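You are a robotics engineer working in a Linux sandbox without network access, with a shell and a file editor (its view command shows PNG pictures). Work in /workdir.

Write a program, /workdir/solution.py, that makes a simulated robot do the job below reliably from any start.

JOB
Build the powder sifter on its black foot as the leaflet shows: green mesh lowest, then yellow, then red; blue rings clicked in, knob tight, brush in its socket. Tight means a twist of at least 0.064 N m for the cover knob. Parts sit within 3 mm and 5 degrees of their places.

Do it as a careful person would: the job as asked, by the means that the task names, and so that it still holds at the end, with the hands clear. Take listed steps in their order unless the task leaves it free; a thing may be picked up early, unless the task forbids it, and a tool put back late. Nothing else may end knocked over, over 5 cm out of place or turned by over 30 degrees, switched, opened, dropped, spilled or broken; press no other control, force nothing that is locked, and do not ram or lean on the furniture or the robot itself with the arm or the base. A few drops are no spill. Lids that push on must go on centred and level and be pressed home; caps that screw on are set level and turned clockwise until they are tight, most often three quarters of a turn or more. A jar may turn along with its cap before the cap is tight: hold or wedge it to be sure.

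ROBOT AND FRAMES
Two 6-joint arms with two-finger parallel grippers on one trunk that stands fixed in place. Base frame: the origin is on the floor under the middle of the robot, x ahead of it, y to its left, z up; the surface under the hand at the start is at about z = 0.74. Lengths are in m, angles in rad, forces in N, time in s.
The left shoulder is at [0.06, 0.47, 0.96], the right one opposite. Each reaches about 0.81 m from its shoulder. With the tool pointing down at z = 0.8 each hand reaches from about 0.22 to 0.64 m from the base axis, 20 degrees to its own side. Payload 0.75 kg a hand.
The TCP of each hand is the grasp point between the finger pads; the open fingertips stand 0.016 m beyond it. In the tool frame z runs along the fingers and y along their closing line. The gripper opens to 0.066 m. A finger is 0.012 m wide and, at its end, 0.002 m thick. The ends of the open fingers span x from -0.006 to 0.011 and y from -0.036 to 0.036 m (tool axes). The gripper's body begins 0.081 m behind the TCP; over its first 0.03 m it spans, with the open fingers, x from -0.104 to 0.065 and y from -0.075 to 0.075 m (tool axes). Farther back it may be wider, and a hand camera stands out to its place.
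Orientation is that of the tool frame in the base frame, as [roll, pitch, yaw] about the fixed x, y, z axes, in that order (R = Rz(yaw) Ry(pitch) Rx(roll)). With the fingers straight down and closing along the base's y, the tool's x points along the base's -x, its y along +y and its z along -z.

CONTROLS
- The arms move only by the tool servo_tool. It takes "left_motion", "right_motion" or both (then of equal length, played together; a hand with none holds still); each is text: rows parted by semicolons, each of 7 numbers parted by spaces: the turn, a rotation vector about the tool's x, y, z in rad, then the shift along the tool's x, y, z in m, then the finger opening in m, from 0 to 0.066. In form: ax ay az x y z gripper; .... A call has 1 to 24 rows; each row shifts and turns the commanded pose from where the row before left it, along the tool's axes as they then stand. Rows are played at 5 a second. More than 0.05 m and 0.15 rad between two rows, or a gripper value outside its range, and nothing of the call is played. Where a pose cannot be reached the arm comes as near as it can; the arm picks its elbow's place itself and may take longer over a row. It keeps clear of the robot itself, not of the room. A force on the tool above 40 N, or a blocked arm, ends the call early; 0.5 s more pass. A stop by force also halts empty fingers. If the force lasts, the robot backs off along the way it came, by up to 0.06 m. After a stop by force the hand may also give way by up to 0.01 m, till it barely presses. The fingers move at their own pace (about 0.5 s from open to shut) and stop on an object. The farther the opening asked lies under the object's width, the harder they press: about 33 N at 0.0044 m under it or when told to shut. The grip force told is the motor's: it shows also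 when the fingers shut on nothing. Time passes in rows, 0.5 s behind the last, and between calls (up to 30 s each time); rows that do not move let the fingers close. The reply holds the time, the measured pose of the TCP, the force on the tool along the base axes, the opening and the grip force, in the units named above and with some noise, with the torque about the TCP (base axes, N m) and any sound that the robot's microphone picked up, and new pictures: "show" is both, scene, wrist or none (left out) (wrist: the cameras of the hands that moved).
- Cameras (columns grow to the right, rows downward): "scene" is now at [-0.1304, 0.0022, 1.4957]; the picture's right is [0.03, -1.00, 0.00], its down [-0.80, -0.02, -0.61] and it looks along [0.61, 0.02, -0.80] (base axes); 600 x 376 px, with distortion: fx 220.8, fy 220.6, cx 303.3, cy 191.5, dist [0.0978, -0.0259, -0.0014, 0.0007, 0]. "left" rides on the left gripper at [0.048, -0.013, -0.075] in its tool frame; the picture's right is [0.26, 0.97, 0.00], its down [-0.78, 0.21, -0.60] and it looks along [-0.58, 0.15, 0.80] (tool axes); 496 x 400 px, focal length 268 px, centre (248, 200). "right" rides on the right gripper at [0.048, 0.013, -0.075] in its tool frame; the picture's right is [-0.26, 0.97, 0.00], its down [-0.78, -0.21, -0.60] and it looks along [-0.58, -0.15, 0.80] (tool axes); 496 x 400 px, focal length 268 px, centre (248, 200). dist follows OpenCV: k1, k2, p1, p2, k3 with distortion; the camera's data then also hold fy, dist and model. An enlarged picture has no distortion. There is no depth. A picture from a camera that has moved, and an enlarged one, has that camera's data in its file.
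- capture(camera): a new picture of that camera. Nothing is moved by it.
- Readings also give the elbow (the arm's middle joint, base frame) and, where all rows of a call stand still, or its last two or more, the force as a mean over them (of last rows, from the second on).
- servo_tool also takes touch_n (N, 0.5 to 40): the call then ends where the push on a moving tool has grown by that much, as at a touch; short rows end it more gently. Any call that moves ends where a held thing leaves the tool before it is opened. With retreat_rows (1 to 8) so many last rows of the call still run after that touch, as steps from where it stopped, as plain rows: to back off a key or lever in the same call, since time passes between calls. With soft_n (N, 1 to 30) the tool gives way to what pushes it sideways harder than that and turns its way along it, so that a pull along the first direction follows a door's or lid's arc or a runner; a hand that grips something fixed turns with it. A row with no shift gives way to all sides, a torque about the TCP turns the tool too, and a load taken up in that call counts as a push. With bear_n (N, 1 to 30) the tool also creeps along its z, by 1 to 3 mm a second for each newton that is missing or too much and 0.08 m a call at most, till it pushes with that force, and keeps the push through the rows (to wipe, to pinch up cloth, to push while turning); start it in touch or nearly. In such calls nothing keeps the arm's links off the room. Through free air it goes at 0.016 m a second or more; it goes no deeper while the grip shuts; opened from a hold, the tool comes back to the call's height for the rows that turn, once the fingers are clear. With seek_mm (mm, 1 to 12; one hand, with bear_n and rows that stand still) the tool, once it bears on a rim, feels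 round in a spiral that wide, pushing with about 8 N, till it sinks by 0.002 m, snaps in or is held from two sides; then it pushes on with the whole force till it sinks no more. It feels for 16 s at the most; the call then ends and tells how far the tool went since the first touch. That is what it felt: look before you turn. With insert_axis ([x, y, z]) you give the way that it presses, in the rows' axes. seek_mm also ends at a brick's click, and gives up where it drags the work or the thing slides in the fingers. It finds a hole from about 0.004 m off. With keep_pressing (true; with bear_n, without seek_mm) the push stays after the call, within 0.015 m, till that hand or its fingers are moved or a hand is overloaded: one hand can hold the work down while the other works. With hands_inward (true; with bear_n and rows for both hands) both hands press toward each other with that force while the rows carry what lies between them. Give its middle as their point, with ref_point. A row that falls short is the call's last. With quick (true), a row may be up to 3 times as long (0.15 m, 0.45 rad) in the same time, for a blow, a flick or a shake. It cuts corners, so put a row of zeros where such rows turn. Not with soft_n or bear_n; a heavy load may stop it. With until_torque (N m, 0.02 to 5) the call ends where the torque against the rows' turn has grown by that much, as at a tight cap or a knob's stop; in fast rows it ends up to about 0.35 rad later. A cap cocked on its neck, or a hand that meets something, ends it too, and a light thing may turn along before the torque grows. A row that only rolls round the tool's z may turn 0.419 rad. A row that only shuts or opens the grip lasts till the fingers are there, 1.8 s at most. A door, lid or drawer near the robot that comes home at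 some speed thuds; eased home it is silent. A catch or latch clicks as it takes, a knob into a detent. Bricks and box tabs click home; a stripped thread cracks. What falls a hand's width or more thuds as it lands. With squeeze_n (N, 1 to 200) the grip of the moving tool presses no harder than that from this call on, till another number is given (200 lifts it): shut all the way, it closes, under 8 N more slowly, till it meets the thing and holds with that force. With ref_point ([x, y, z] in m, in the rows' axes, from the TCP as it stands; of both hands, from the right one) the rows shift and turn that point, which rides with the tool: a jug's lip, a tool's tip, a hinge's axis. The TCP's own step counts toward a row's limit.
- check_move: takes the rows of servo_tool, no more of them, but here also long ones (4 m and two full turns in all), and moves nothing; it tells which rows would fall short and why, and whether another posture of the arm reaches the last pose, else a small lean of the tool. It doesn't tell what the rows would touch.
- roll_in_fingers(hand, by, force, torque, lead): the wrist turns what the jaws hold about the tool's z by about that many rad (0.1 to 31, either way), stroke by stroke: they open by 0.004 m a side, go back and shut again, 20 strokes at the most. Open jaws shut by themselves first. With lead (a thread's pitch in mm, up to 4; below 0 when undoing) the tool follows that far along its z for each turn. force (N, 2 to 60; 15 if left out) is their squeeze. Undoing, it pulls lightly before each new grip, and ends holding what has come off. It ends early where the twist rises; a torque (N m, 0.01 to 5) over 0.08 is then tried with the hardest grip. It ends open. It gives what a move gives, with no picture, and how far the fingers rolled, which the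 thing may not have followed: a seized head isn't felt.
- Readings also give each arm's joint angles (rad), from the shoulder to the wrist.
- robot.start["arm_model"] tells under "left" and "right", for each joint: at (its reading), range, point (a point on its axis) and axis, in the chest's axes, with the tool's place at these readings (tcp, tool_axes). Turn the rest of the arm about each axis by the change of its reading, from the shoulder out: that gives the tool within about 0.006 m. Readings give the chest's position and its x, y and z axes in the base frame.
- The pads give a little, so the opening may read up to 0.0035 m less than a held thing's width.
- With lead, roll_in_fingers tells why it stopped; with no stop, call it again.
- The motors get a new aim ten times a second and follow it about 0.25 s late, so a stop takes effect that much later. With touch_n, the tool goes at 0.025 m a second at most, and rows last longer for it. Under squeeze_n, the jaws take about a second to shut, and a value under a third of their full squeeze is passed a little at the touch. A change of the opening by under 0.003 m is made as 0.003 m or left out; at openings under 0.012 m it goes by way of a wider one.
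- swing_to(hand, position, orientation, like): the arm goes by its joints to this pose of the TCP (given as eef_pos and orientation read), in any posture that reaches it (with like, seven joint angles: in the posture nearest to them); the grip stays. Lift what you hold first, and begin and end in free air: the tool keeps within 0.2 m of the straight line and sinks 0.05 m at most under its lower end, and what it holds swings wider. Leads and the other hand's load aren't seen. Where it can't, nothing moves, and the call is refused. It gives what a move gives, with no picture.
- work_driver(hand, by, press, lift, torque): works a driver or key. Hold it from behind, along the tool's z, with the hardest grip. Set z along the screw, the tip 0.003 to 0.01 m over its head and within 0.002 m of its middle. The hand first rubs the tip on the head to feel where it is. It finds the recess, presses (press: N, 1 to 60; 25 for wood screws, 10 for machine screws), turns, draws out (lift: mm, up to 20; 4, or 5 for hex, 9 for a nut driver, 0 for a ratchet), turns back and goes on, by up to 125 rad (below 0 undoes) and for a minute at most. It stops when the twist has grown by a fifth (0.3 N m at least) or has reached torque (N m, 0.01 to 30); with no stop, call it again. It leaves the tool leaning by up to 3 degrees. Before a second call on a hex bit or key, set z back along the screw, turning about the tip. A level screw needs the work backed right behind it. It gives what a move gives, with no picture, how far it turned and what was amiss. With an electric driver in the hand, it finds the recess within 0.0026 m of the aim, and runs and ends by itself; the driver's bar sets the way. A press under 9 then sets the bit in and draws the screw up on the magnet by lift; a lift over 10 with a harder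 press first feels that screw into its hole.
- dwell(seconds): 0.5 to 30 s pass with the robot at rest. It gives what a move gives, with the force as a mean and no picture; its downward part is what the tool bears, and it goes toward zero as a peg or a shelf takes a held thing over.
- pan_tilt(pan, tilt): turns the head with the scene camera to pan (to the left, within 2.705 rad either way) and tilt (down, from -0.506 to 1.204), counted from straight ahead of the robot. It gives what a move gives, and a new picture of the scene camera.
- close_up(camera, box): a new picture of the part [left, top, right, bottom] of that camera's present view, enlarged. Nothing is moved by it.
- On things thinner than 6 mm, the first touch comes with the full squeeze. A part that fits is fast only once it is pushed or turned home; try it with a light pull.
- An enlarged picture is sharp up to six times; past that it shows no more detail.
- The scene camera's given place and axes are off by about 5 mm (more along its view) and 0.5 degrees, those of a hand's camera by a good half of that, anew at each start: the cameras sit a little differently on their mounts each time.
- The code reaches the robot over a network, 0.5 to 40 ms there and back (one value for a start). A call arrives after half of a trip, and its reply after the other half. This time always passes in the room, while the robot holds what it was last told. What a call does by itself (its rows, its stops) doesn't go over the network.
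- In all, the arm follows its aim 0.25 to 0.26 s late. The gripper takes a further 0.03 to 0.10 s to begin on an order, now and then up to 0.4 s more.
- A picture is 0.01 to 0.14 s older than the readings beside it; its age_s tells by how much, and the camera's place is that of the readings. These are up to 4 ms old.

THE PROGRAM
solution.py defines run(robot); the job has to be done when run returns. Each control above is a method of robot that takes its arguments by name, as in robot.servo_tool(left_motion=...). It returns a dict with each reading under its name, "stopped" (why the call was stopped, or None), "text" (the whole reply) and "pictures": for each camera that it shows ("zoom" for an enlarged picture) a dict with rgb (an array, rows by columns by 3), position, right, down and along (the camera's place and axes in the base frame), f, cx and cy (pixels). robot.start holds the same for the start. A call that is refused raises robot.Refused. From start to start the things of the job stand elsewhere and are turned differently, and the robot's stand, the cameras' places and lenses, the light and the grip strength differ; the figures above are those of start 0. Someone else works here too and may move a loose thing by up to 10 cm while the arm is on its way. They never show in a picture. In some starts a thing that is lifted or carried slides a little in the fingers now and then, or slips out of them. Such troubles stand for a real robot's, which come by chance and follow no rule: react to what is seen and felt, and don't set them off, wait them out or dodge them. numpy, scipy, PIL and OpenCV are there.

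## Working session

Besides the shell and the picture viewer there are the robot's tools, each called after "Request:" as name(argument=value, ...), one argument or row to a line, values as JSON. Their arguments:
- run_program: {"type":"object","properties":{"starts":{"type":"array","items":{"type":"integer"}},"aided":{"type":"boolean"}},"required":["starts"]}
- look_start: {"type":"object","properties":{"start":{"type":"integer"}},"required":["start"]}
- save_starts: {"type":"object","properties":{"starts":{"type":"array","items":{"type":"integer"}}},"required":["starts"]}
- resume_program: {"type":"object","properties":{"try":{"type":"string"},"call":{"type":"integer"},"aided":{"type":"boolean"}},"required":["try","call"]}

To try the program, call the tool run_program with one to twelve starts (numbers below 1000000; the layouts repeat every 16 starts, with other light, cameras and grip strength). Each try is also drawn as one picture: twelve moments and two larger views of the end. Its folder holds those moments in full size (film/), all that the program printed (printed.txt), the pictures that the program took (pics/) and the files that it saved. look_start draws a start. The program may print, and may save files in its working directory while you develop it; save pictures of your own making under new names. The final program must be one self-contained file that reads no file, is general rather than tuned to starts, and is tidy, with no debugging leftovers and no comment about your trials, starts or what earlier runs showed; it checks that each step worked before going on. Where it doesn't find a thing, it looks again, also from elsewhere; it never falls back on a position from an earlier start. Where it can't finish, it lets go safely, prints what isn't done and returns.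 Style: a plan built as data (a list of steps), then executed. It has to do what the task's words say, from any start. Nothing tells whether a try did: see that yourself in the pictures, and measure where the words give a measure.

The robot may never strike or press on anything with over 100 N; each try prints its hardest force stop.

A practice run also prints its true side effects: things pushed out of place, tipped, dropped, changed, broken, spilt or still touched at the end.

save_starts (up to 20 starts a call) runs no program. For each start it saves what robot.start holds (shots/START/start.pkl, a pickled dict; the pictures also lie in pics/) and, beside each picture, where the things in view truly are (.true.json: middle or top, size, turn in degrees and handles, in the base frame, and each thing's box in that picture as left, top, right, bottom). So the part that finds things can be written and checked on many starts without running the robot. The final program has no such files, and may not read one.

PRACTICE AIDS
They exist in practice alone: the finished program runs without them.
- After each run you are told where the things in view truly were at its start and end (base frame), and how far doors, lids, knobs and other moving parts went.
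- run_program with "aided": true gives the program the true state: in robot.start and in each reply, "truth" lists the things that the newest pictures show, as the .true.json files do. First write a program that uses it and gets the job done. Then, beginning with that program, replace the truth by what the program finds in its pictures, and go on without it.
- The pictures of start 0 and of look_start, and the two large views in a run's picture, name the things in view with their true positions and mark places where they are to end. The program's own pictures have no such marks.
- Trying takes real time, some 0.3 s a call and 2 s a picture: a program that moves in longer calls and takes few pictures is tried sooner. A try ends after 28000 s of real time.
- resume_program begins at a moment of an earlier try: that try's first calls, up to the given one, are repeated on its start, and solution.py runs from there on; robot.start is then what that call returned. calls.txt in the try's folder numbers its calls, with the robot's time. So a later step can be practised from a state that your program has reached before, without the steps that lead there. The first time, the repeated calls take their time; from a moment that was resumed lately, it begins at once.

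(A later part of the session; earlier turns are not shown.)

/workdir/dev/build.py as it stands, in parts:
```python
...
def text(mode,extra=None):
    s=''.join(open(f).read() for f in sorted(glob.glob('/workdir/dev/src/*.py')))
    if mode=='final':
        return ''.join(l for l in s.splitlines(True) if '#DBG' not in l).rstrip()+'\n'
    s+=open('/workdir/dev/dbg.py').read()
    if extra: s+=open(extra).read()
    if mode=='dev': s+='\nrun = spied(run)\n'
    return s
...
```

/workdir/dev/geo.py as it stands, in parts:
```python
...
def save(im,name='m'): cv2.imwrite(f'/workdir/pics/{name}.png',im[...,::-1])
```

```bash
cd /workdir/dev; cat src/g_place.py
```

```text
# ----------------------------------------------------------------- placing

class Hold:
    """A thing in a hand."""

    def __init__(self, arm, thing, grasp):
        self.arm, self.thing = arm, thing
        self.lean, self.side = grasp.lean, grasp.side
        tool = Grasp(thing.shape, 0, grasp.lean, grasp.side).tool
        self.shape = thing.shape.in_fingers(tool, max(arm.width, thing.shape.thickness - MM))
        self.nominal = self.offset = tool.inverse()      # the part in the tool's frame: as meant, and as seen

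    @property
    def pose(self):
        return self.arm.pose * self.offset

    @property
    def firm(self):
        return self.arm.width > 0.5 * MM

    def check(self):
        if not self.firm:
            raise Setback('the %s has slipped out' % self.shape.name)

    def body(self):
        rings = [around(self.offset, radius, top, top) for radius, top in self.shape.bulk]
        return np.vstack([hand_points(self.arm.width), around(self.offset, self.shape.radius), *rings])

    def measure(self, view, tool):
        """Finds a small part between the fingers in the view of their own camera; returns the fit's score."""
        shape, view = self.thing.shape, view.within(tool * self.nominal)
        found = fit(shape, HERE, view, np.array([3, 0.7, 3]) * MM, np.array([1.5, 6]) * DEG)
        if found.score < 0.42:
            slid = find(shape, HERE, view, 0.015, np.array([3, 12]) * DEG)
            found = slid if slid.score > found.score + 0.04 else found
        if found.score < 0.3:
            raise Setback('the %s is not seen in the fingers' % shape.name)
        self.offset = self.nominal * found.pose
        return found.score


def as_hiders(things):
    return [(thing.shape, thing.pose) for thing in things]


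def crossing(sights):
    """The share, as a matrix, that the second of two cameras has in a finding; each is unsure along its sight."""
    first, second = (np.eye(3) - 0.96 * np.outer(sight, sight) for sight in unit(sights))
    return np.linalg.solve(first + second, second)


class Eye:
    """A hand's camera, whose pictures an anchor ties to marks: parts of the stack that they show."""

    def __init__(self, arm):
        self.arm = arm
        self.anchor = HERE                      # from that hand's readings to the room

    @property
    def place(self):
        return (self.anchor * self.arm.pose * self.arm.mount).p

    def look(self, margin, *things):
        points = [around(thing.pose, thing.shape.radius + margin, -margin, thing.shape.height + margin)
                  for thing in things]
        return self.arm.rig.look(self.arm.side, np.vstack(points), self.anchor)

    def tie(self, view, mark, reach, tilt, stack):
        """Moves the anchor so that the mark is in its place; returns the view, moved with it."""
        hiders = as_hiders(thing for thing in stack if thing is not mark)
        found = find(mark.shape, mark.pose, view, reach, 0.1 * DEG if mark.shape.small else tilt, hiders)
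        if found.score < 0.32:
            raise Setback('the %s is not seen in its place' % mark.shape.name)
        sight = unit(mark.middle - view.pose.p) * mark.shape.small       # the distance of a small mark is unsure
        place = found.pose.p - sight * (sight @ (found.pose.p - mark.pose.p))
        error = Pose.standing(place, found.pose.axis) * mark.pose.inverse()
        self.anchor = error.inverse() * self.anchor
        return view.within(error)

    def settle_on(self, marks, stack, reach=0.035):
        """Ties the anchor to the first mark, roughly and then finely, and then to the others."""
        ties = [(marks[0], reach, 4 * DEG), (marks[0], 0.006, DEG)] + [(mark, 0.014, 0) for mark in marks[1:]]
        for mark, reach, tilt in ties:
            self.tie(self.look(reach, mark), mark, reach, tilt, stack)


class Placing:
    """A held part on its way to its seat, seen by the other hand's camera and, if small, by its own too."""

    def __init__(self, step, base, marks, stack, hold, watcher, own):
        self.step, self.base, self.marks, self.stack = step, base, marks, stack
        self.hold, self.arm, self.watcher, self.own = hold, hold.arm, watcher, own
        self.seen = None

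    @property
    def seat(self):
        return self.base.pose.raised(self.step.seat)

    @property
    def held(self):
        return Thing(self.hold.shape, self.own.anchor * self.hold.pose)

    @property
    def height(self):
        return self.seen.p[2] - self.seat.p[2]

    def see(self):
        """Finds the held part anew; returns the way from it to its seat."""
        self.hold.check()
        ranges = ((0.006, 2 * DEG), (0.03, 6 * DEG))[self.seen is None:]
        ways = [self.see_twofold] * self.hold.shape.small + [self.see_from_aside]
        for way, (reach, tilt) in product(ways, ranges):
            try:
                self.seen = way(reach, tilt)
            except Setback as setback:
                log('   no sight', way.__name__, setback)  #DBG
                continue
            log('   gap', (self.seat.p - self.seen.p) * 1e3, 'tilt', self.seen.axis[:2] / DEG, self.arm.read('wrist_force'), 'w %.1f' % (self.arm.width * 1e3))  #DBG
            return self.seat.p - self.seen.p
        raise Setback('the %s is not seen in the fingers' % self.step.name)

    def aside(self, reach, tilt):
        held = self.held
        return find(held.shape, held.pose, self.watcher.look(reach + 2 * MM, held), reach, tilt, as_hiders(self.stack))

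    def see_from_aside(self, reach, tilt):
        """Finds the part with the watching camera alone, and corrects the holding hand's place by it."""
        found = self.aside(reach, tilt)
        if found.score < 0.3:
            raise Setback('the %s is not seen' % self.step.name)
        tool = found.pose * self.hold.offset.inverse()
        self.own.anchor = self.own.anchor.shifted(tool.p - (self.own.anchor * self.arm.pose).p)
        self.hold.offset = (self.own.anchor * self.arm.pose).inverse() * found.pose
        return found.pose

    def see_twofold(self, reach, tilt):
        """Finds the part and the marks with the holding hand's camera, and crosses its sight with the watcher's."""
        own, base = self.own, self.base
        view = own.look(reach, *self.marks, self.held)
        score = self.hold.measure(view, own.anchor * self.arm.pose)
        view.blinds.append((self.hold.thing.shape, self.held.pose))
        for mark in self.marks:
            view = own.tie(view, mark, max(reach, 0.012 * mark.shape.small), tilt, self.stack)
        if base not in self.marks:
            hiders = as_hiders(thing for thing in self.stack if thing is not base)
            found = fit(base.shape, base.pose, view, np.array([1, 1, 0.2]) * MM, 0.1 * DEG, hiders)
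            base.pose = base.pose.shifted((found.pose.p - base.pose.p) * [1, 1, 0] * (0.6 if found.score > 0.4 else 0))
        near, far = self.held.pose, self.aside(0.008, 2 * DEG)
        if max(score, far.score) < 0.42:
            raise Setback('the %s is not seen well' % self.step.name)
        if far.score > 0.42:
            sights = near.p - np.array([own.place, self.watcher.place])
            log('   twofold', (far.pose.p - near.p) * 1e3, (far.pose.axis - near.axis)[:2] / DEG)  #DBG
            if self.hold.shape.slender:
                axis = near.axis + crossing(sights * [1, 1, 0]) @ (far.pose.axis - near.axis)
                own.anchor = own.anchor.turned(swing_between(near.axis, unit(axis)), base.middle)
            own.anchor = own.anchor.shifted(crossing(sights) @ (far.pose.p - self.held.pose.p))
        return self.held.pose

    def shift(self, by):
        """The aim shifted by a vector of the room."""
        return self.arm.aim.shifted(by @ self.own.anchor.R)

    def line_up(self, lead):
        """Brings the part level just over its first touch, and off the middle by the lead alone."""
        step = self.step
        for attempt in range(10):
            miss = self.see() + lead + UP * (step.depth + (4 if attempt else 10) * MM)
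            level = self.seen.tilt < step.slant * (1 + 0.05 * attempt)
            if attempt and level and norm(miss[:2]) < step.play * (1 + 0.1 * attempt) and self.height > step.depth:
                return
            gain = 1.0 if attempt < 2 else 0.7
            aim = self.shift(gain * miss + UP * step.shape.radius * max(np.sin(self.seen.tilt) - 0.1, 0))
            righting = swing_between(self.seen.axis, UP) @ self.own.anchor.R
            steady = attempt > 1 and self.seen.tilt < 0.6 * step.slant
            self.arm.come_down_to(aim.turned(righting * (0 if steady else gain), (aim * self.hold.offset).p))
        raise Setback('the %s would not line up' % step.name)

    def sink(self, lead):
        """Lowers the part by steps while it follows.  Returns None if it gets well in, else the way off its catch."""
        step, due, entered, ways = self.step, self.height, False, [self.seat.p - self.seen.p + lead]
        for _ in range(5):
            down = min(self.height - step.left, 10 * MM)
            due -= down
            self.arm.glide(self.shift(0.5 * ways[-1] * [1, 1, 0] - down * UP), step=0.003)
            ways.append(self.see())
            rim = self.height + step.shape.radius * max(self.seen.tilt - 0.45 * DEG, 0)
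            entered |= rim < step.depth - max(0.25 * step.depth, 1.6 * MM)
            if self.height < step.left + 1.5 * MM or self.height > due + 3.5 * MM or self.seen.tilt > 2.5 * step.slant:
                break
        return None if entered else (ways[1] + 0.01 * self.seen.axis) * [1, 1, 0]

    def ease_on(self):
        """Edges a knob that has caught on its stud to the middle; lifted, it might take the cover along."""
        for _ in range(10):
            if self.height < self.step.left + 2.2 * MM:
                return True
            self.arm.glide(self.shift(unit((self.seat.p - self.seen.p) * [1, 1, 0]) * 1.3 * MM - 0.2 * MM * UP))
            self.see()
        return False

    def lower(self):
        """Lowers the part till little is left of its way, and begins anew if it catches at its first touch."""
        step, lead = self.step, np.zeros(3)
        for _ in range(4):
            self.line_up(lead)
            way = self.sink(lead)
            if way is None or (step.screws and self.ease_on()):
                return
            lead = np.clip(lead + 0.6 * way, -2 * MM, 2 * MM)
            self.arm.rise(UP * max(step.depth + 0.012 - self.height, 0.005))
        raise Setback('the %s catches on the %s' % (step.name, self.base.shape.name))


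class Screwing:
    """Turns the knob home.  A leaning wrist can't roll it, so the whole hand goes round it, stroke by stroke."""
    LIGHT, FIRM = 6, 14     # N, pushes that keep the cover from turning along: on the way down, and at the end
    SQUEEZE = 25            # N
    TIGHT = 0.085           # N m over the twist of the running knob
    CLEAR = 0.056           # opening of the fingers as they come and go

    def __init__(self, arm, knob, step, tools):
        self.arm, self.seat, self.tools = arm, step.seat, tools
        self.knob, self.height = knob, step.left    # its pose by the arm's readings, and its height over its seat
        self.home = None                            # where it would be if the stack stood true
        self.trail = None                           # the aim in the tool's frame, at the stroke's beginning
        self.poses = [knob * tool for tool in tools]
        joints = np.array([arm.model.joints(pose) for pose in self.poses])
        self.leads = np.tanh(np.gradient(joints, axis=0) / 0.008) * 0.62 * Arm.FRICTION

    @property
    def drift(self):
        return (self.knob.p - self.home) * [1, 1, 0]

    def aims(self, sense):
        """The aims for the stroke, forward or back, which lead each joint by its friction."""
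        joints = [self.arm.solve(pose) for pose in self.poses]
        return [self.arm.model.forward(q - self.arm.sag(q) + sense * lead) for q, lead in zip(joints, self.leads)]

    def see(self, reach=0.008, heights=()):
        """Finds the cover, and the knob on its axis near the last height or one of these."""
        guess = self.knob.raised(-self.seat - self.height)
        view = self.arm.rig.look(self.arm.side, around(guess, COVER.radius + reach, 0, 0.05))
        cover = find(COVER, guess, view, reach, 2 * DEG + 2 * reach, [(KNOB, self.knob)])
        guesses = [cover.pose.raised(self.seat + height) for height in (self.height, *heights)]
        for leeway in np.array([(0.5, 0.5, 2), (2.5, 2.5, 2)]) * MM:
            knob = max((fit(KNOB, guess, view, leeway, 0.1 * DEG) for guess in guesses), key=lambda one: one.score)
            if knob.score > 0.33:
                break
        log('   knob on cover', (cover.pose.into(knob.pose.p) - [0, 0, self.seat]) * 1e3, 'scores %.2f %.2f' % (cover.score, knob.score))  #DBG
        if min(cover.score, knob.score) < 0.3:
            raise Setback('the knob is not seen on the cover')
        self.knob = Pose.standing(knob.pose.p, cover.pose.axis)
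        self.height = cover.pose.into(knob.pose.p)[2] - self.seat

    def go(self, aims):
        if self.arm.follow(aims):
            raise Setback('the %s arm was stopped at the knob' % self.arm.side)

    def go_back(self):
        """Returns to the stroke's beginning.  The true aim creeps with each call; how the hand trails it doesn't."""
        arm = self.arm
        self.go(self.aims(-1)[::-1])
        self.trail = self.trail or arm.pose.inverse() * arm.aim
        log('   creep', ((arm.pose * self.trail).p - arm.aim.p) * 1e3)  #DBG
        arm.aim = arm.aim.towards(arm.pose * self.trail, 0.6)

    def pinch(self):
        self.arm.grip(0.0, 1, squeeze_n=self.SQUEEZE)
        if abs(self.arm.width - KNOB.thickness) > 5 * MM:
            raise Setback('the knob is not between the fingers')

    def release(self, opening=KNOB.opening):
        self.arm.grip(opening, 1, squeeze_n=200)

    def approach(self, offset):
        """Comes down to the knob, which stands off by that much, and sets the stroke about its true place."""
        middle = len(self.tools) // 2
        self.release(self.CLEAR)
        for reach in (0.03, 0.008):
            self.see(reach, (0, 3 * MM))
        self.poses = [self.knob.raised(0.01) * tool for tool in self.tools]
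        self.arm.glide(self.aims(-1)[middle], step=0.012)
        self.go(self.aims(-1)[middle::-1])
        for _ in range(3):
            if self.rehearse() < 1.5 * MM:
                break
        self.home = self.knob.p - offset
        self.poses = [pose.shifted(-offset) for pose in self.poses]

    def rehearse(self):
        """Goes through a stroke with open fingers, and corrects its poses by what is seen; returns the worst miss."""
        aims, stations = self.aims(1), range(1, len(self.tools))
        reached, knobs = [], []
        for index in stations:
            self.go([aims[index]])
            reached.append(self.arm.pose)
            if index % 3 == 1 or index == stations[-1]:
                self.see()
                knobs.append((index, *self.knob.p, *self.knob.axis))
        indices, *columns = np.transpose(knobs)
        worst = 0
        for index, pose in zip(stations, reached):
            knob = np.array([np.interp(index, indices, column) for column in columns])
            wanted = Pose.standing(knob[:3], knob[3:]) * self.tools[index]
            miss, twist = wanted.p - pose.p, rotvec(wanted.R @ pose.R.T) * [1, 1, 0]
            log('   station', index, 'K', knob[:3] * 1e3, knob[3:5] / DEG, 'miss', miss * 1e3, twist / DEG)  #DBG
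            self.poses[index] = self.poses[index].turned(twist, self.poses[index].p).shifted(miss)
            worst = max(worst, norm(miss))
        self.poses[0] = self.poses[1] * self.tools[1].inverse() * self.tools[0]
        self.trail = None
        self.go_back()
        return worst

    def stroke(self, push, trim):
        """Grips, turns while pushing down and leaning by trim, lets go and looks; returns the twist that was read."""
        arm, aims, before = self.arm, self.aims(1), self.height
        pressed = [arm.pressing(aim.shifted(trim), push) for aim in aims]
        self.go(aims[:2])
        self.pinch()
        self.go([aims[1].towards(pressed[1], 0.6)] + pressed[2:])
        twist = arm.read('ft_torque') @ self.knob.axis
        log('   turned w %.1f' % (arm.width * 1e3), 'twist %.3f' % twist, arm.read('ft_torque'), arm.read('wrist_force'), 'lag', (arm.pose.p - (self.knob * self.tools[-1]).p) * 1e3, rotvec(arm.pose.R @ (self.knob * self.tools[-1]).R.T) / DEG)  #DBG
        self.go([aims[-1].shifted(trim)])
        self.release()
        self.see()
        self.poses = [pose.shifted(UP * (self.height - before)) for pose in self.poses]
        self.go_back()
        return twist

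    def run_down(self):
        """Strokes till the knob is down, sinks no more and has twice taken the full twist."""
        half_turn = int(np.ceil(np.pi / norm(rotvec(self.tools[2].R @ self.tools[-1].R.T))))       # in strokes
        heights, pushes, twists, idle, trim = [self.height], [self.LIGHT], [], 0, np.zeros(3)
        for _ in range(24 * half_turn):
            twists.append(self.stroke(pushes[-1], trim))
            heights.append(self.height)
            log('STROKE', len(twists), 'push', pushes[-1], 'height %.2f twist %.3f' % (self.height * 1e3, twists[-1]), 'drift', self.drift * 1e3, 'trim', trim * 1e3)  #DBG
            trim = np.clip(trim - 0.35 * self.drift, -4 * MM, 4 * MM)
            sinks = len(twists) < half_turn or heights[-1 - half_turn] - self.height > 0.2 * MM
            down = self.height < 0.6 * MM
            idle += down and not sinks and self.LIGHT not in pushes[-half_turn:]
            tight = min(twists[-2:]) - np.percentile(twists, 40) > self.TIGHT and heights[-2] - self.height < 0.15 * MM
            if down and (tight or idle > 4):
                return
            pushes.append(self.LIGHT if sinks and not down else self.FIRM)
        raise Setback('the knob does not go down')

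    def centre(self):
        """Takes the play out of the stack: fingers that shut on the knob move it along their closing line."""
        trim = np.zeros(3)
        for gain in (0.5, 0.8, 0.6, 0.6, 0.5):
            trim = np.clip(trim - gain * self.drift, -3 * MM, 3 * MM)
            aims = [aim.shifted(trim) for aim in self.aims(1)]
            for part in (aims[:2], aims[2:]):
                self.go(part)
                self.pinch()
                self.release()
            self.see()
            log('CENTRE', 'drift', self.drift * 1e3, 'trim', trim * 1e3)  #DBG
            if norm(self.drift) < 0.7 * MM:
                break
            self.go_back()

    def leave(self):
        self.release(self.CLEAR)
        self.arm.rise(0.04 * UP)
```

```bash
cd /workdir/dev; cat src/h_work.py
```

```text
# -------------------------------------------------------------------- work

class Builder:
    """Carries out the steps, and knows what lies about and what has been built."""

    def __init__(self, robot, plan):
        self.rig = Rig(robot)
        self.arms = list(self.rig.arms.values())
        self.left_to_do = list(plan)
        self.loose, self.built = [], []
        self.hold = None
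        self.vacated = []                                       # places on the board that parts were taken from
        self.tried = []                                         # the grips (arm, lean, side) tried in this step
        self.shunned = []                                       # the holds in which its part would not go in
        self.delivered = False                                  # whether the step's part may lie on the stack
        self.disturbed = False                                  # whether the board has to be surveyed anew
        self.tight = False                                      # whether the knob is
        self.centrings = 0                                      # tries at centring the stack since then
        self.scene_error = np.zeros(3)                          # of the scene camera's given place
        self.watchers = {arm: Eye(arm) for arm in self.arms}    # of a hand that stands back from the stack
        self.carriers = {arm: Eye(arm) for arm in self.arms}    # of a hand that is over it

    def other(self, arm):
        return self.rig.arms[OTHER[arm.side]]

    def topmost(self, shape):
        return [thing for thing in self.built if thing.shape is shape][-1]

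    def seat(self, step):
        return self.topmost(step.base).pose.raised(step.seat)

    def marks(self, step):
        return [self.topmost(shape) for shape in step.marks]

    # ------------------------------------------------------------ getting about

    def space(self, without=()):
        return Space([thing for thing in self.built + self.loose if thing not in without], self.built[:1])

    def space_at_seat(self, step):
        """The free space for a hand at the step's seat; its grips suit what lies under that."""
        under = [thing for thing in self.built if thing.shape is not SOCKET and step.shape is not BRUSH]
        return self.space(under + [thing for thing in self.loose if self.beneath(thing)])

    def beneath(self, thing):
        return [part for part in self.built if norm((thing.pose.p - part.pose.p)[:2]) < part.shape.radius]

    def space_at(self, thing):
        """The free space for a hand that takes the thing from the board, or off the stack."""
        return self.space([thing] + self.beneath(thing))

    def body(self, arm):
        return self.hold.body() if self.hold and self.hold.arm is arm else hand_points(arm.width)

    def park(self, arm):
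        if norm(arm.pose.p - parking_pose(arm).p) > 0.04:
            self.swing(arm, parking_pose(arm))

    def swing(self, arm, goal):
        for stop in route(arm, arm.against_sag(goal), self.body(arm), self.space()):
            arm.swing(*stop)

    def travel(self, arm, goal, make_room=True):
        """Swings to the goal, after parking the other arm if it is in the way."""
        other, body = self.other(arm), self.body(arm)
        way = poses_along(arm, route(arm, arm.against_sag(goal), body, self.space()))
        if make_room and min(distance_between(pose.out(body), other.pose.out(self.body(other))) for pose in way) < 0.06:
            self.park(other)
        try:
            self.swing(arm, goal)
        except Refusal:
            self.park(other)
            self.park(arm)
            self.swing(arm, goal)

    def post(self, arm, target, others):
        """Brings a hand to where it watches the target, clear of those points."""
        self.travel(arm, best_post(arm, target, self.space(), others), make_room=False)
        if arm.opening != WIDE:
            arm.grip(WIDE, 2)
        return self.watchers[arm]

    # ------------------------------------------------------------------ finding

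    def missing(self):
        """The kinds of the parts that are still needed, but have not been found."""
        known = [thing.kind for thing in self.loose + ([self.hold.thing] if self.hold else [])]
        return list((Counter(step.kind for step in self.left_to_do) - Counter(known)).elements())

    def overview(self):
        for arm in self.arms:
            self.park(arm)
        view = self.rig.panorama()
        view.pose = view.pose.shifted(-self.scene_error)
        return view

    def get_bearings(self):
        """Finds the foot and the parts with the scene camera, and ties their places to what the hands see."""
        view = self.overview()
        for arm in self.arms:
            self.rig.measure_mount(arm)
        self.built = search(view, [(FOOT, None)], [])
        if not self.built:
            raise Setback('the foot is not to be seen')
        foot = self.built[0]
        sight = foot.pose.p - view.pose.p
        nearer = sight * (BOARD - foot.pose.p[2]) / sight[2]
        foot.pose, view.pose = Pose(foot.pose.p + nearer), view.pose.shifted(nearer)
        self.loose = survey(view, self.missing(), self.built)
        errors, sockets = [], []
        for arm in self.arms:
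            eye = self.post(arm, foot.middle, self.other(arm).pose.out(hand_points(WIDE)))
            eye.anchor = HERE
            eye.settle_on([foot], [], 0.05)
            errors.append((foot.pose.p - eye.anchor.into(foot.pose.p)) * [1, 1, 0])
            socket = Thing(SOCKET, foot.pose.shifted(SOCKET_ON_FOOT))
            sockets.append(find(SOCKET, socket.pose, eye.look(0.02, socket), 0.02, 0.1 * DEG, as_hiders([foot])))
            self.park(arm)
        way = sum((found.pose.p - foot.pose.p) * found.score ** 4 for found in sockets)
        log('socket', [(s.pose.p - foot.pose.p) * 1e3 for s in sockets], [s.score for s in sockets], 'errors', errors)  #DBG
        self.built.append(Thing(SOCKET, foot.pose.shifted(about(2, azimuth_of(-way)) @ SOCKET_ON_FOOT)))
        error = np.mean(errors, axis=0)
        self.scene_error += error - nearer
        for thing in self.built + self.loose:
            thing.pose = thing.pose.shifted(-error)
        for eye in self.watchers.values():
            eye.anchor = eye.anchor.shifted(-error)

    def look_for(self, kind):
        """Surveys the board anew, and then with the hands' cameras till a part of the kind is found."""
        view = self.overview()
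        self.loose = [thing for thing in self.loose if self.delivered and self.beneath(thing)]
        self.loose += survey(view, self.missing(), self.built)
        self.disturbed = False
        for arm in self.arms:
            for lookout in lookouts(arm, self.built[0].pose.p):
                if any(thing.kind == kind for thing in self.loose):
                    return
                self.travel(arm, lookout)
                self.loose += search(self.rig.look(arm.side), [kind], self.built + self.loose)
        if not any(thing.kind == kind for thing in self.loose):
            raise Setback('the %s is nowhere to be seen' % kind[0].name)

    def sight(self, arm, shape, guess, reach, tilt):
        """Where the hand's own camera finds a part, by that hand's readings."""
        view = self.rig.look(arm.side, around(guess, shape.radius + reach, 0, shape.height))
        found = find(shape, guess, view, reach, tilt)
        if found.score < (0.36 if shape.small or shape is MESH else 0.28):
            raise Lost('the %s is not where it was' % shape.name)
        return found.pose

    # ------------------------------------------------------------------ picking

    def best_put(self, step, arm, lean, side):
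        cost, put = best_put(arm, step.shape, self.seat(step), step.depth + HOVER, lean, side, self.space_at_seat(step))
        if put and step.clicks:
            seat = self.seat(step)
            cost += max(best_press(self.other(arm), seat, seat * put.tool, self.space(self.built))[0] - 3, 0)
        cost += 0.7 * self.tried.count((arm, lean, side))
        return cost + 3 * sum(hold.arm is arm and hold.lean >= lean for hold in self.shunned), put

    def carries(self, step, things):
        """The ways to take one of the things to the seat in one hand: cost, thing, arm and grasp."""
        ways = [(np.inf, None, None, None)]
        for arm in self.arms:
            for lean, side in step.grips:
                cost = self.best_put(step, arm, lean, side)[0]
                cost += 1.5 * lean + (0.8 if side * arm.model.shoulder[1] < 0 else 0)
                for thing in things if cost < np.inf else ():
                    more, grasp = best_pick(arm, thing, lean, side, self.space_at(thing))
                    ways.append((cost + more, thing, arm, grasp))
        return ways

    def free_spots(self, thing):
        """Poses on the board, near the foot or where parts have lain, at which there is room for the thing."""
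        spots = self.built[0].pose.p + [(x, y, 0) for x in (-0.14, -0.08, -0.02, 0.04) for y in np.arange(-5, 6) * 0.05]
        spots = np.vstack([spots, *self.vacated])
        gaps = self.space([thing]).gaps(spots) - thing.shape.bulk[:, 0].max()
        return [Pose(spot) for spot, gap in zip(spots, gaps) if gap > min(0.02, gaps.max() - 0.005)]

    def relay_spot(self, step, thing, arm, grasp):
        """The best spot to set the thing down on for a better carry: cost of both moves, pose and grasp."""
        space, options = self.space([thing]), [(np.inf, None, None)]
        onward = [(hand, *grip, self.best_put(step, hand, *grip)[0]) for hand in self.arms for grip in step.grips]
        onward = sorted((way for way in onward if way[3] < np.inf), key=lambda way: way[3] + 1.5 * way[1])[:3]
        for spot in self.free_spots(thing):
            cost, put = best_put(arm, step.shape, spot, HOVER, grasp.lean, grasp.side, space)
            if cost < np.inf:
                ways = [more + best_pick(hand, Thing(step.shape, spot), *grip, space)[0]
                        for hand, *grip, more in onward]
                options.append((cost + min(ways + [30]), spot, put))
        return min(options, key=lambda option: option[0])

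    def choose(self, step):
        """The thing, arm and grasp to begin with, and whether they take it all the way to its seat."""
        things = [thing for thing in self.loose if thing.kind == step.kind]
        things = [thing for thing in things if self.beneath(thing)] or things
        cost, *direct = min(self.carries(step, things), key=lambda way: way[0])
        log('choice', cost)  #DBG
        if cost < 4.5 or (cost < np.inf and step.shape is BRUSH):
            return (*direct, True)
        picks = [(*best_pick(arm, thing, lean, side, self.space_at(thing)), thing, arm)
                 for thing in things for arm in self.arms for lean, side in step.grips]
        picks = [pick for pick in picks if pick[0] < np.inf]
        picks.sort(key=lambda pick: pick[0] + 3 * abs(pick[1].lean - 22 * DEG))
        for more, grasp, thing, arm in picks[:4] if step.shape is not BRUSH else ():
            if more + self.relay_spot(step, thing, arm, grasp)[0] + 2 < cost:
                return thing, arm, grasp, False
        if cost == np.inf:
            raise Lost('there is no way to take the %s' % step.name)
        return (*direct, True)

    def fetch(self, step):
        """Takes a part for the step in a grip that suits its seat, by way of the board if need be."""
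        for _ in range(5):
            if self.disturbed or not any(thing.kind == step.kind for thing in self.loose):
                self.look_for(step.kind)
            thing, arm, grasp, direct = self.choose(step)
            log('plan', arm.side, 'lean %.0f' % (grasp.lean / DEG), thing.pose.p, direct)  #DBG
            self.tried.append((arm, grasp.lean, grasp.side))
            self.travel(arm, best_view(arm, thing, thing.pose * grasp.tool, self.space()))
            if arm.opening != thing.shape.opening:
                arm.grip(thing.shape.opening)
            before = thing.pose
            thing.pose = self.sight(arm, thing.shape, before, 0.03, (12 if thing.shape is SWEEPER else 5) * DEG)
            cost, grasp = best_pick(arm, thing, grasp.lean, grasp.side, self.space_at(thing), as_it_stands=True)
            if cost == np.inf or norm(thing.pose.axis - before.axis) > 8 * DEG:
                continue
            self.pick(arm, thing, grasp)
            if direct:
                return
            self.put_aside(step)
        raise Setback('the %s could not be brought into a good grip' % step.name)

    def pick(self, arm, thing, grasp):
        """Brings the fingers over the thing, lowers them, grips and lifts."""
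        shape, part = thing.shape, thing.pose
        gap = 0.015 if shape is BRUSH else max(shape.height - shape.pinch_height, 0.008) + 0.012
        self.swing(arm, (part * grasp.tool).shifted((gap + 0.018) * part.axis))
        over = arm.against_sag((part * grasp.tool).shifted(gap * part.axis))
        for _ in range(4):
            arm.come_down_to(over, part.axis)
            part = self.sight(arm, shape, part, 0.01, 2 * DEG)
            wanted = (part * grasp.tool).shifted(gap * part.axis)
            miss = wanted.p - arm.pose.p
            log('   miss', miss * 1e3, 'q', arm.joints)  #DBG
            if norm(np.cross(miss, part.axis)) < 1.6 * MM:
                break
            over = arm.aim.turned(rotvec(wanted.R @ arm.pose.R.T), arm.aim.p).shifted(miss)
        for left in (5 * MM, 0):
            miss = (part * grasp.tool).p - arm.pose.p
            down = min(miss @ part.axis + left, -0.1 * MM)
            arm.glide(arm.aim.shifted(down * part.axis + 0.5 * (miss - (miss @ part.axis) * part.axis)), step=0.005)
            if left:
                part = self.sight(arm, shape, part, 0.006, 1 * DEG)
        log('   at grasp', part.R.T @ (arm.pose.p - (part * grasp.tool).p) * 1e3, arm.read('wrist_force'))  #DBG
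        arm.grip(0.0, 4)
        log('   width', arm.width)  #DBG
        if not max(0.6 * shape.thickness - 2.5 * MM, 0.5 * MM) < arm.width < shape.thickness + 3 * MM:
            arm.grip(shape.opening)
            raise Lost('the %s was missed' % shape.name)
        self.hold, self.delivered = Hold(arm, thing, grasp), False
        self.loose.remove(thing)
        self.vacated.append(np.append(thing.pose.p[:2], BOARD))
        arm.rise(UP * (0.045 if shape is BRUSH else 0.03))
        self.hold.check()

    def put_aside(self, step):
        """Sets the held part down on the board, where it is easy to take again."""
        hold = self.hold
        arm, thing = hold.arm, hold.thing
        cost, spot, put = self.relay_spot(step, thing, arm, hold)
        if cost == np.inf:
            raise Setback('there is no room to set the %s down' % step.name)
        tool = spot * put.tool
        self.travel(arm, tool.shifted(0.045 * UP))
        hold.check()
        arm.come_down_to(arm.against_sag(tool.shifted(0.02 * UP)))
        arm.follow(arm.line(arm.aim, arm.aim.shifted(-0.035 * UP), 0.004), touch_n=4)
        log('   aside', (arm.pose.p - tool.p) * 1e3, arm.read('wrist_force'))  #DBG
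        thing.pose = Pose(np.append(hold.pose.p[:2], BOARD))
        self.loose.append(thing)
        self.delivered = False
        self.let_go(0.0)

    def let_go(self, depth):
        arm, shape = self.hold.arm, self.hold.shape
        arm.grip(shape.thickness + 12 * MM)
        self.hold = None
        if shape is BRUSH:
            arm.glide(arm.aim.shifted(0.015 * UP).raised(-0.05), step=0.012)
        else:
            arm.rise(UP * (shape.height - shape.pinch_height + depth + 0.012))

    # ------------------------------------------------------------------ building

    def watch(self, arm, step, others):
        """Posts a hand where its camera sees the step's seat, clear of those points, and ties it to the stack."""
        watcher = self.post(arm, self.seat(step).p + UP * (step.depth + 0.5 * step.shape.middle), others)
        watcher.settle_on(self.marks(step), self.built)
        return watcher

    def place(self, step):
        """Brings the held part over its seat and fits it, while the other hand watches; returns that hand's eye."""
        hold, seat = self.hold, self.seat(step)
        arm, own = hold.arm, self.carriers[hold.arm]
        cost, put = self.best_put(step, arm, hold.lean, hold.side)
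        if cost == np.inf:
            raise Setback('the %s is not held so that it reaches its seat' % step.name)
        hover = seat.raised(step.depth + HOVER) * put.tool
        body = hand_points(step.shape.thickness)
        taken = np.vstack([pose.out(body) for pose in (seat * put.tool, hover, waiting_pose(hover))])
        bias = own.anchor.into(hover.p) - hover.p
        self.travel(arm, waiting_pose(hover).shifted(bias))
        hold.check()
        watcher = self.watch(self.other(arm), step, taken)
        hold.check()
        self.delivered = True
        self.swing(arm, waiting_pose(hover).shifted(bias))
        arm.swing(arm.against_sag(hover.shifted(bias)))
        placing = Placing(step, self.topmost(step.base), self.marks(step), self.built, hold, watcher, own)
        placing.lower()
        if step.clicks:
            self.click_in(placing)
        else:
            self.let_go(step.depth)
        self.swing(arm, waiting_pose(hover))
        return watcher

    def click_in(self, placing):
        """Presses a ring home with the holding hand on one side and the other hand's fingertips opposite."""
        arm, seat, height = placing.arm, placing.seat, placing.height
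        other, eye = self.other(arm), placing.watcher
        rests = {arm: placing.shift(UP * (1.5 * MM - height))}
        tool = placing.own.anchor * arm.pose
        cost, press = best_press(other, seat, tool, self.space(self.built))
        if cost == np.inf:
            raise Setback('there is no way to press with both hands')
        spot = press.out(HEEL) - seat.p
        post, hover = other.aim, (eye.anchor.inverse() * press).shifted(0.022 * UP)
        other.swing(other.against_sag(hover.raised(-0.07)))
        other.glide(other.against_sag(hover), step=0.02, opening=0.0)
        ring = eye.anchor.inverse() * seat.raised(height)
        for attempt in range(4):
            ring = self.sight(other, RING.in_fingers(seat.inverse() * tool, arm.width), ring, 0.02, 3 * DEG)
            miss = ring.out(spot) - other.pose.out(HEEL)
            log('   presser miss', miss * 1e3)  #DBG
            if attempt and norm(np.cross(miss, ring.axis)) < 2 * MM:
                break
            other.come_down_to(other.aim.shifted(miss + 0.008 * ring.axis))
            miss = -0.008 * ring.axis
        rests[other] = other.aim.shifted(miss + (1.5 * MM - height) * UP)
        self.rig.move_together(rests, (0.4, 0.7, 0.9, 1))
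        level = other.pose.p[2]
        for force in (4, 7, 9, 11, 13, 15):
            self.rig.move_together({hand: hand.pressing(rest, force) for hand, rest in rests.items()}, (0.5, 1, 1, 1))
            log('   press', force, *[(h.side, h.pose.p * 1e3, h.read('wrist_force')) for h in rests])  #DBG
            if self.clicked() or other.pose.p[2] < level - 9 * MM:
                break
        self.rig.move_together(rests, (0.5, 1, 1))
        if self.clicked():
            self.let_go(placing.step.depth)
        other.rise(0.015 * UP)
        other.glide(other.aim.raised(-0.07), step=0.025, opening=WIDE)
        other.swing(post)
        if not self.clicked():
            raise Setback('the ring did not click')

    def clicked(self):
        """Whether a snap has been heard since the last part was added."""
        return self.rig.snaps > 0

    def inspect(self, step, watcher):
        """Where the watcher sees the step's part on the stack; None if it doesn't."""
        placed = Thing(step.shape, self.seat(step), step.colour)
        for reach, tilt in ((0.008, 3 * DEG), (0.03, 10 * DEG)):
            view = watcher.look(reach + 2 * MM, placed)
            found = find(step.shape, placed.pose, view, reach, tilt, as_hiders(self.built))
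            log('SEATED', step.shape.name, (found.pose.p - placed.pose.p) * 1e3, found.pose.axis[:2] / DEG, found.score)  #DBG
            if found.score > 0.4 and found.pose.p[2] > placed.pose.p[2] - 5 * MM:
                return found.pose
        return None

    def confirm(self, step, watcher=None):
        """Whether the part sits in its place, seen from both sides if need be; if it doesn't, it counts as loose."""
        self.loose = [thing for thing in self.loose if thing.kind != step.kind or not self.beneath(thing)]
        seen = watcher and self.inspect(step, watcher)
        for arm in self.arms:
            if not (seen and step.sits(seen, self.seat(step))):
                self.park(self.other(arm))
                seen = self.inspect(step, self.watch(arm, step, self.other(arm).pose.out(hand_points(WIDE)))) or seen
        if seen and step.sits(seen, self.seat(step)) and (self.clicked() or not step.clicks):
            return True
        if seen:
            self.loose.append(Thing(step.shape, seen, step.colour))
        self.delivered, self.disturbed = bool(seen), not seen
        return False

    def stack_offset(self, place):
        """How far the knob stands off that place on the foot's axis, by the crossed sights of both hands."""
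        foot, top = self.built[0], Thing(KNOB, place)
        weights, pulls = np.zeros((3, 3)), np.zeros(3)
        for arm in self.arms:
            self.park(self.other(arm))
            eye = self.post(arm, foot.pose.p + 0.07 * UP, self.other(arm).pose.out(hand_points(WIDE)))
            eye.settle_on([foot], self.built)
            found = find(KNOB, place, eye.look(0.014, top), 0.009, 0.5 * DEG, as_hiders(self.built))
            log('   OFFSET', arm.side, (found.pose.p - top.pose.p) * 1e3, found.score, eye.place)  #DBG
            if found.score > 0.36 and norm(found.pose.p - place.p) < 0.012:
                sight = unit(top.pose.p - eye.place)
                weight = np.eye(3) - 0.98 * np.outer(sight, sight)
                weights, pulls = weights + weight, pulls + weight @ (found.pose.p - top.pose.p)
        log('OFFSET', np.linalg.solve(weights + 0.03 * np.eye(3), pulls) * 1e3)  #DBG
        return np.linalg.solve(weights + 0.03 * np.eye(3), pulls) * [1, 1, 0]

    def reach_knob(self, step, offset):
        """Brings the nearer hand to the knob, ready for strokes about the place where that should be."""
        knob = self.seat(step).raised(step.left)
        arm = min(self.arms, key=lambda arm: norm(arm.model.shoulder - knob.p))
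        self.park(self.other(arm))
        knob = self.carriers[arm].anchor.inverse() * knob
        tools = best_stroke(arm, knob, self.space_at_seat(step))
        log('stroke', arm.side, len(tools), 'lean %.0f' % (180 - tools[0].tilt / DEG))  #DBG
        self.travel(arm, (knob * tools[len(tools) // 2]).raised(-0.04).shifted(0.02 * UP))
        screwing = Screwing(arm, knob, step, tools)
        screwing.approach(offset)
        return screwing

    def tighten(self, step):
        """Screws the knob down till it is tight, and centres it till the stack is seen to stand true."""
        for _ in range(6):
            offset = self.stack_offset(self.seat(step).raised(0 if self.tight else 0.5 * step.left))
            if self.tight and norm(offset) < min(1.3 + 0.3 * self.centrings, 2.8) * MM:
                return
            self.centrings += 1
            screwing = self.reach_knob(step, offset)
            if not self.tight:
                screwing.run_down()
                self.tight, self.centrings = True, 1
            screwing.centre()
            screwing.leave()
        raise Setback('the stack does not stand true')

    # ---------------------------------------------------------------- the steps

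    def add(self, step):
        """Adds the step's part to the stack; after a setback it takes up the work where that stands."""
        if self.hold or not (self.delivered and self.confirm(step)):
            if not self.hold:
                self.fetch(step)
            if not self.confirm(step, self.place(step)):
                raise Setback('the %s does not sit right' % step.name)
        if step.screws:
            self.tighten(step)
        self.built.append(Thing(step.shape, self.seat(step), step.colour))
        self.left_to_do.remove(step)
        self.delivered, self.tried, self.shunned, self.rig.snaps = False, [], [], 0

    def free_hands(self):
        """Opens a hand that has no part to carry, and lifts both off what they may touch."""
        if self.hold and not self.hold.firm:
            self.hold, self.disturbed = None, True
        for arm in self.arms:
            if arm.opening == 0 and not (self.hold and self.hold.arm is arm):
                arm.grip(min(arm.width + 14 * MM, WIDE), 2, squeeze_n=200)
            if arm.aim and self.space().clearance(arm.pose, self.body(arm)) < 0.02:
                arm.back_off()

    def persist(self, action, *step):
        """Tries the action till it works.  A part that won't go in is taken anew, and a lost one is looked for."""
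        for attempt in range(ATTEMPTS):
            try:
                if attempt:
                    self.free_hands()
                if attempt and attempt % 2 == 0 and self.hold and self.hold.thing.shape is not BRUSH:
                    self.shunned.append(self.hold)
                    self.put_aside(*step)
                return action(*step)
            except Setback as setback:
                log('SETBACK', setback)  #DBG
                self.disturbed |= isinstance(setback, Lost)
                trouble = setback
        raise trouble

    def stand_down(self):
        """Sets down what is still held, and takes the hands away."""
        self.free_hands()
        if self.hold:
            self.put_aside(self.left_to_do[0])
        for arm in self.arms:
            self.park(arm)
```

```bash
cd /workdir/runs/025_start601; python - <<'E'
import glob, json
from PIL import Image, ImageDraw
fs = sorted(glob.glob('pics/*_zoom.png'), key=lambda f:int(f.split('/')[1].split('_')[0]))
fs = fs[-30:]
W=260
im = Image.new('RGB',(W*6,W*5))
for i,f in enumerate(fs):
    p=Image.open(f).convert('RGB'); p.thumbnail((W,W))
    ImageDraw.Draw(p).text((2,2),f[5:8],fill=(255,255,0))
    im.paste(p,((i%6)*W,(i//6)*W))
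im.save('/tmp/m601.png')
E
```

```text
(no output)
```

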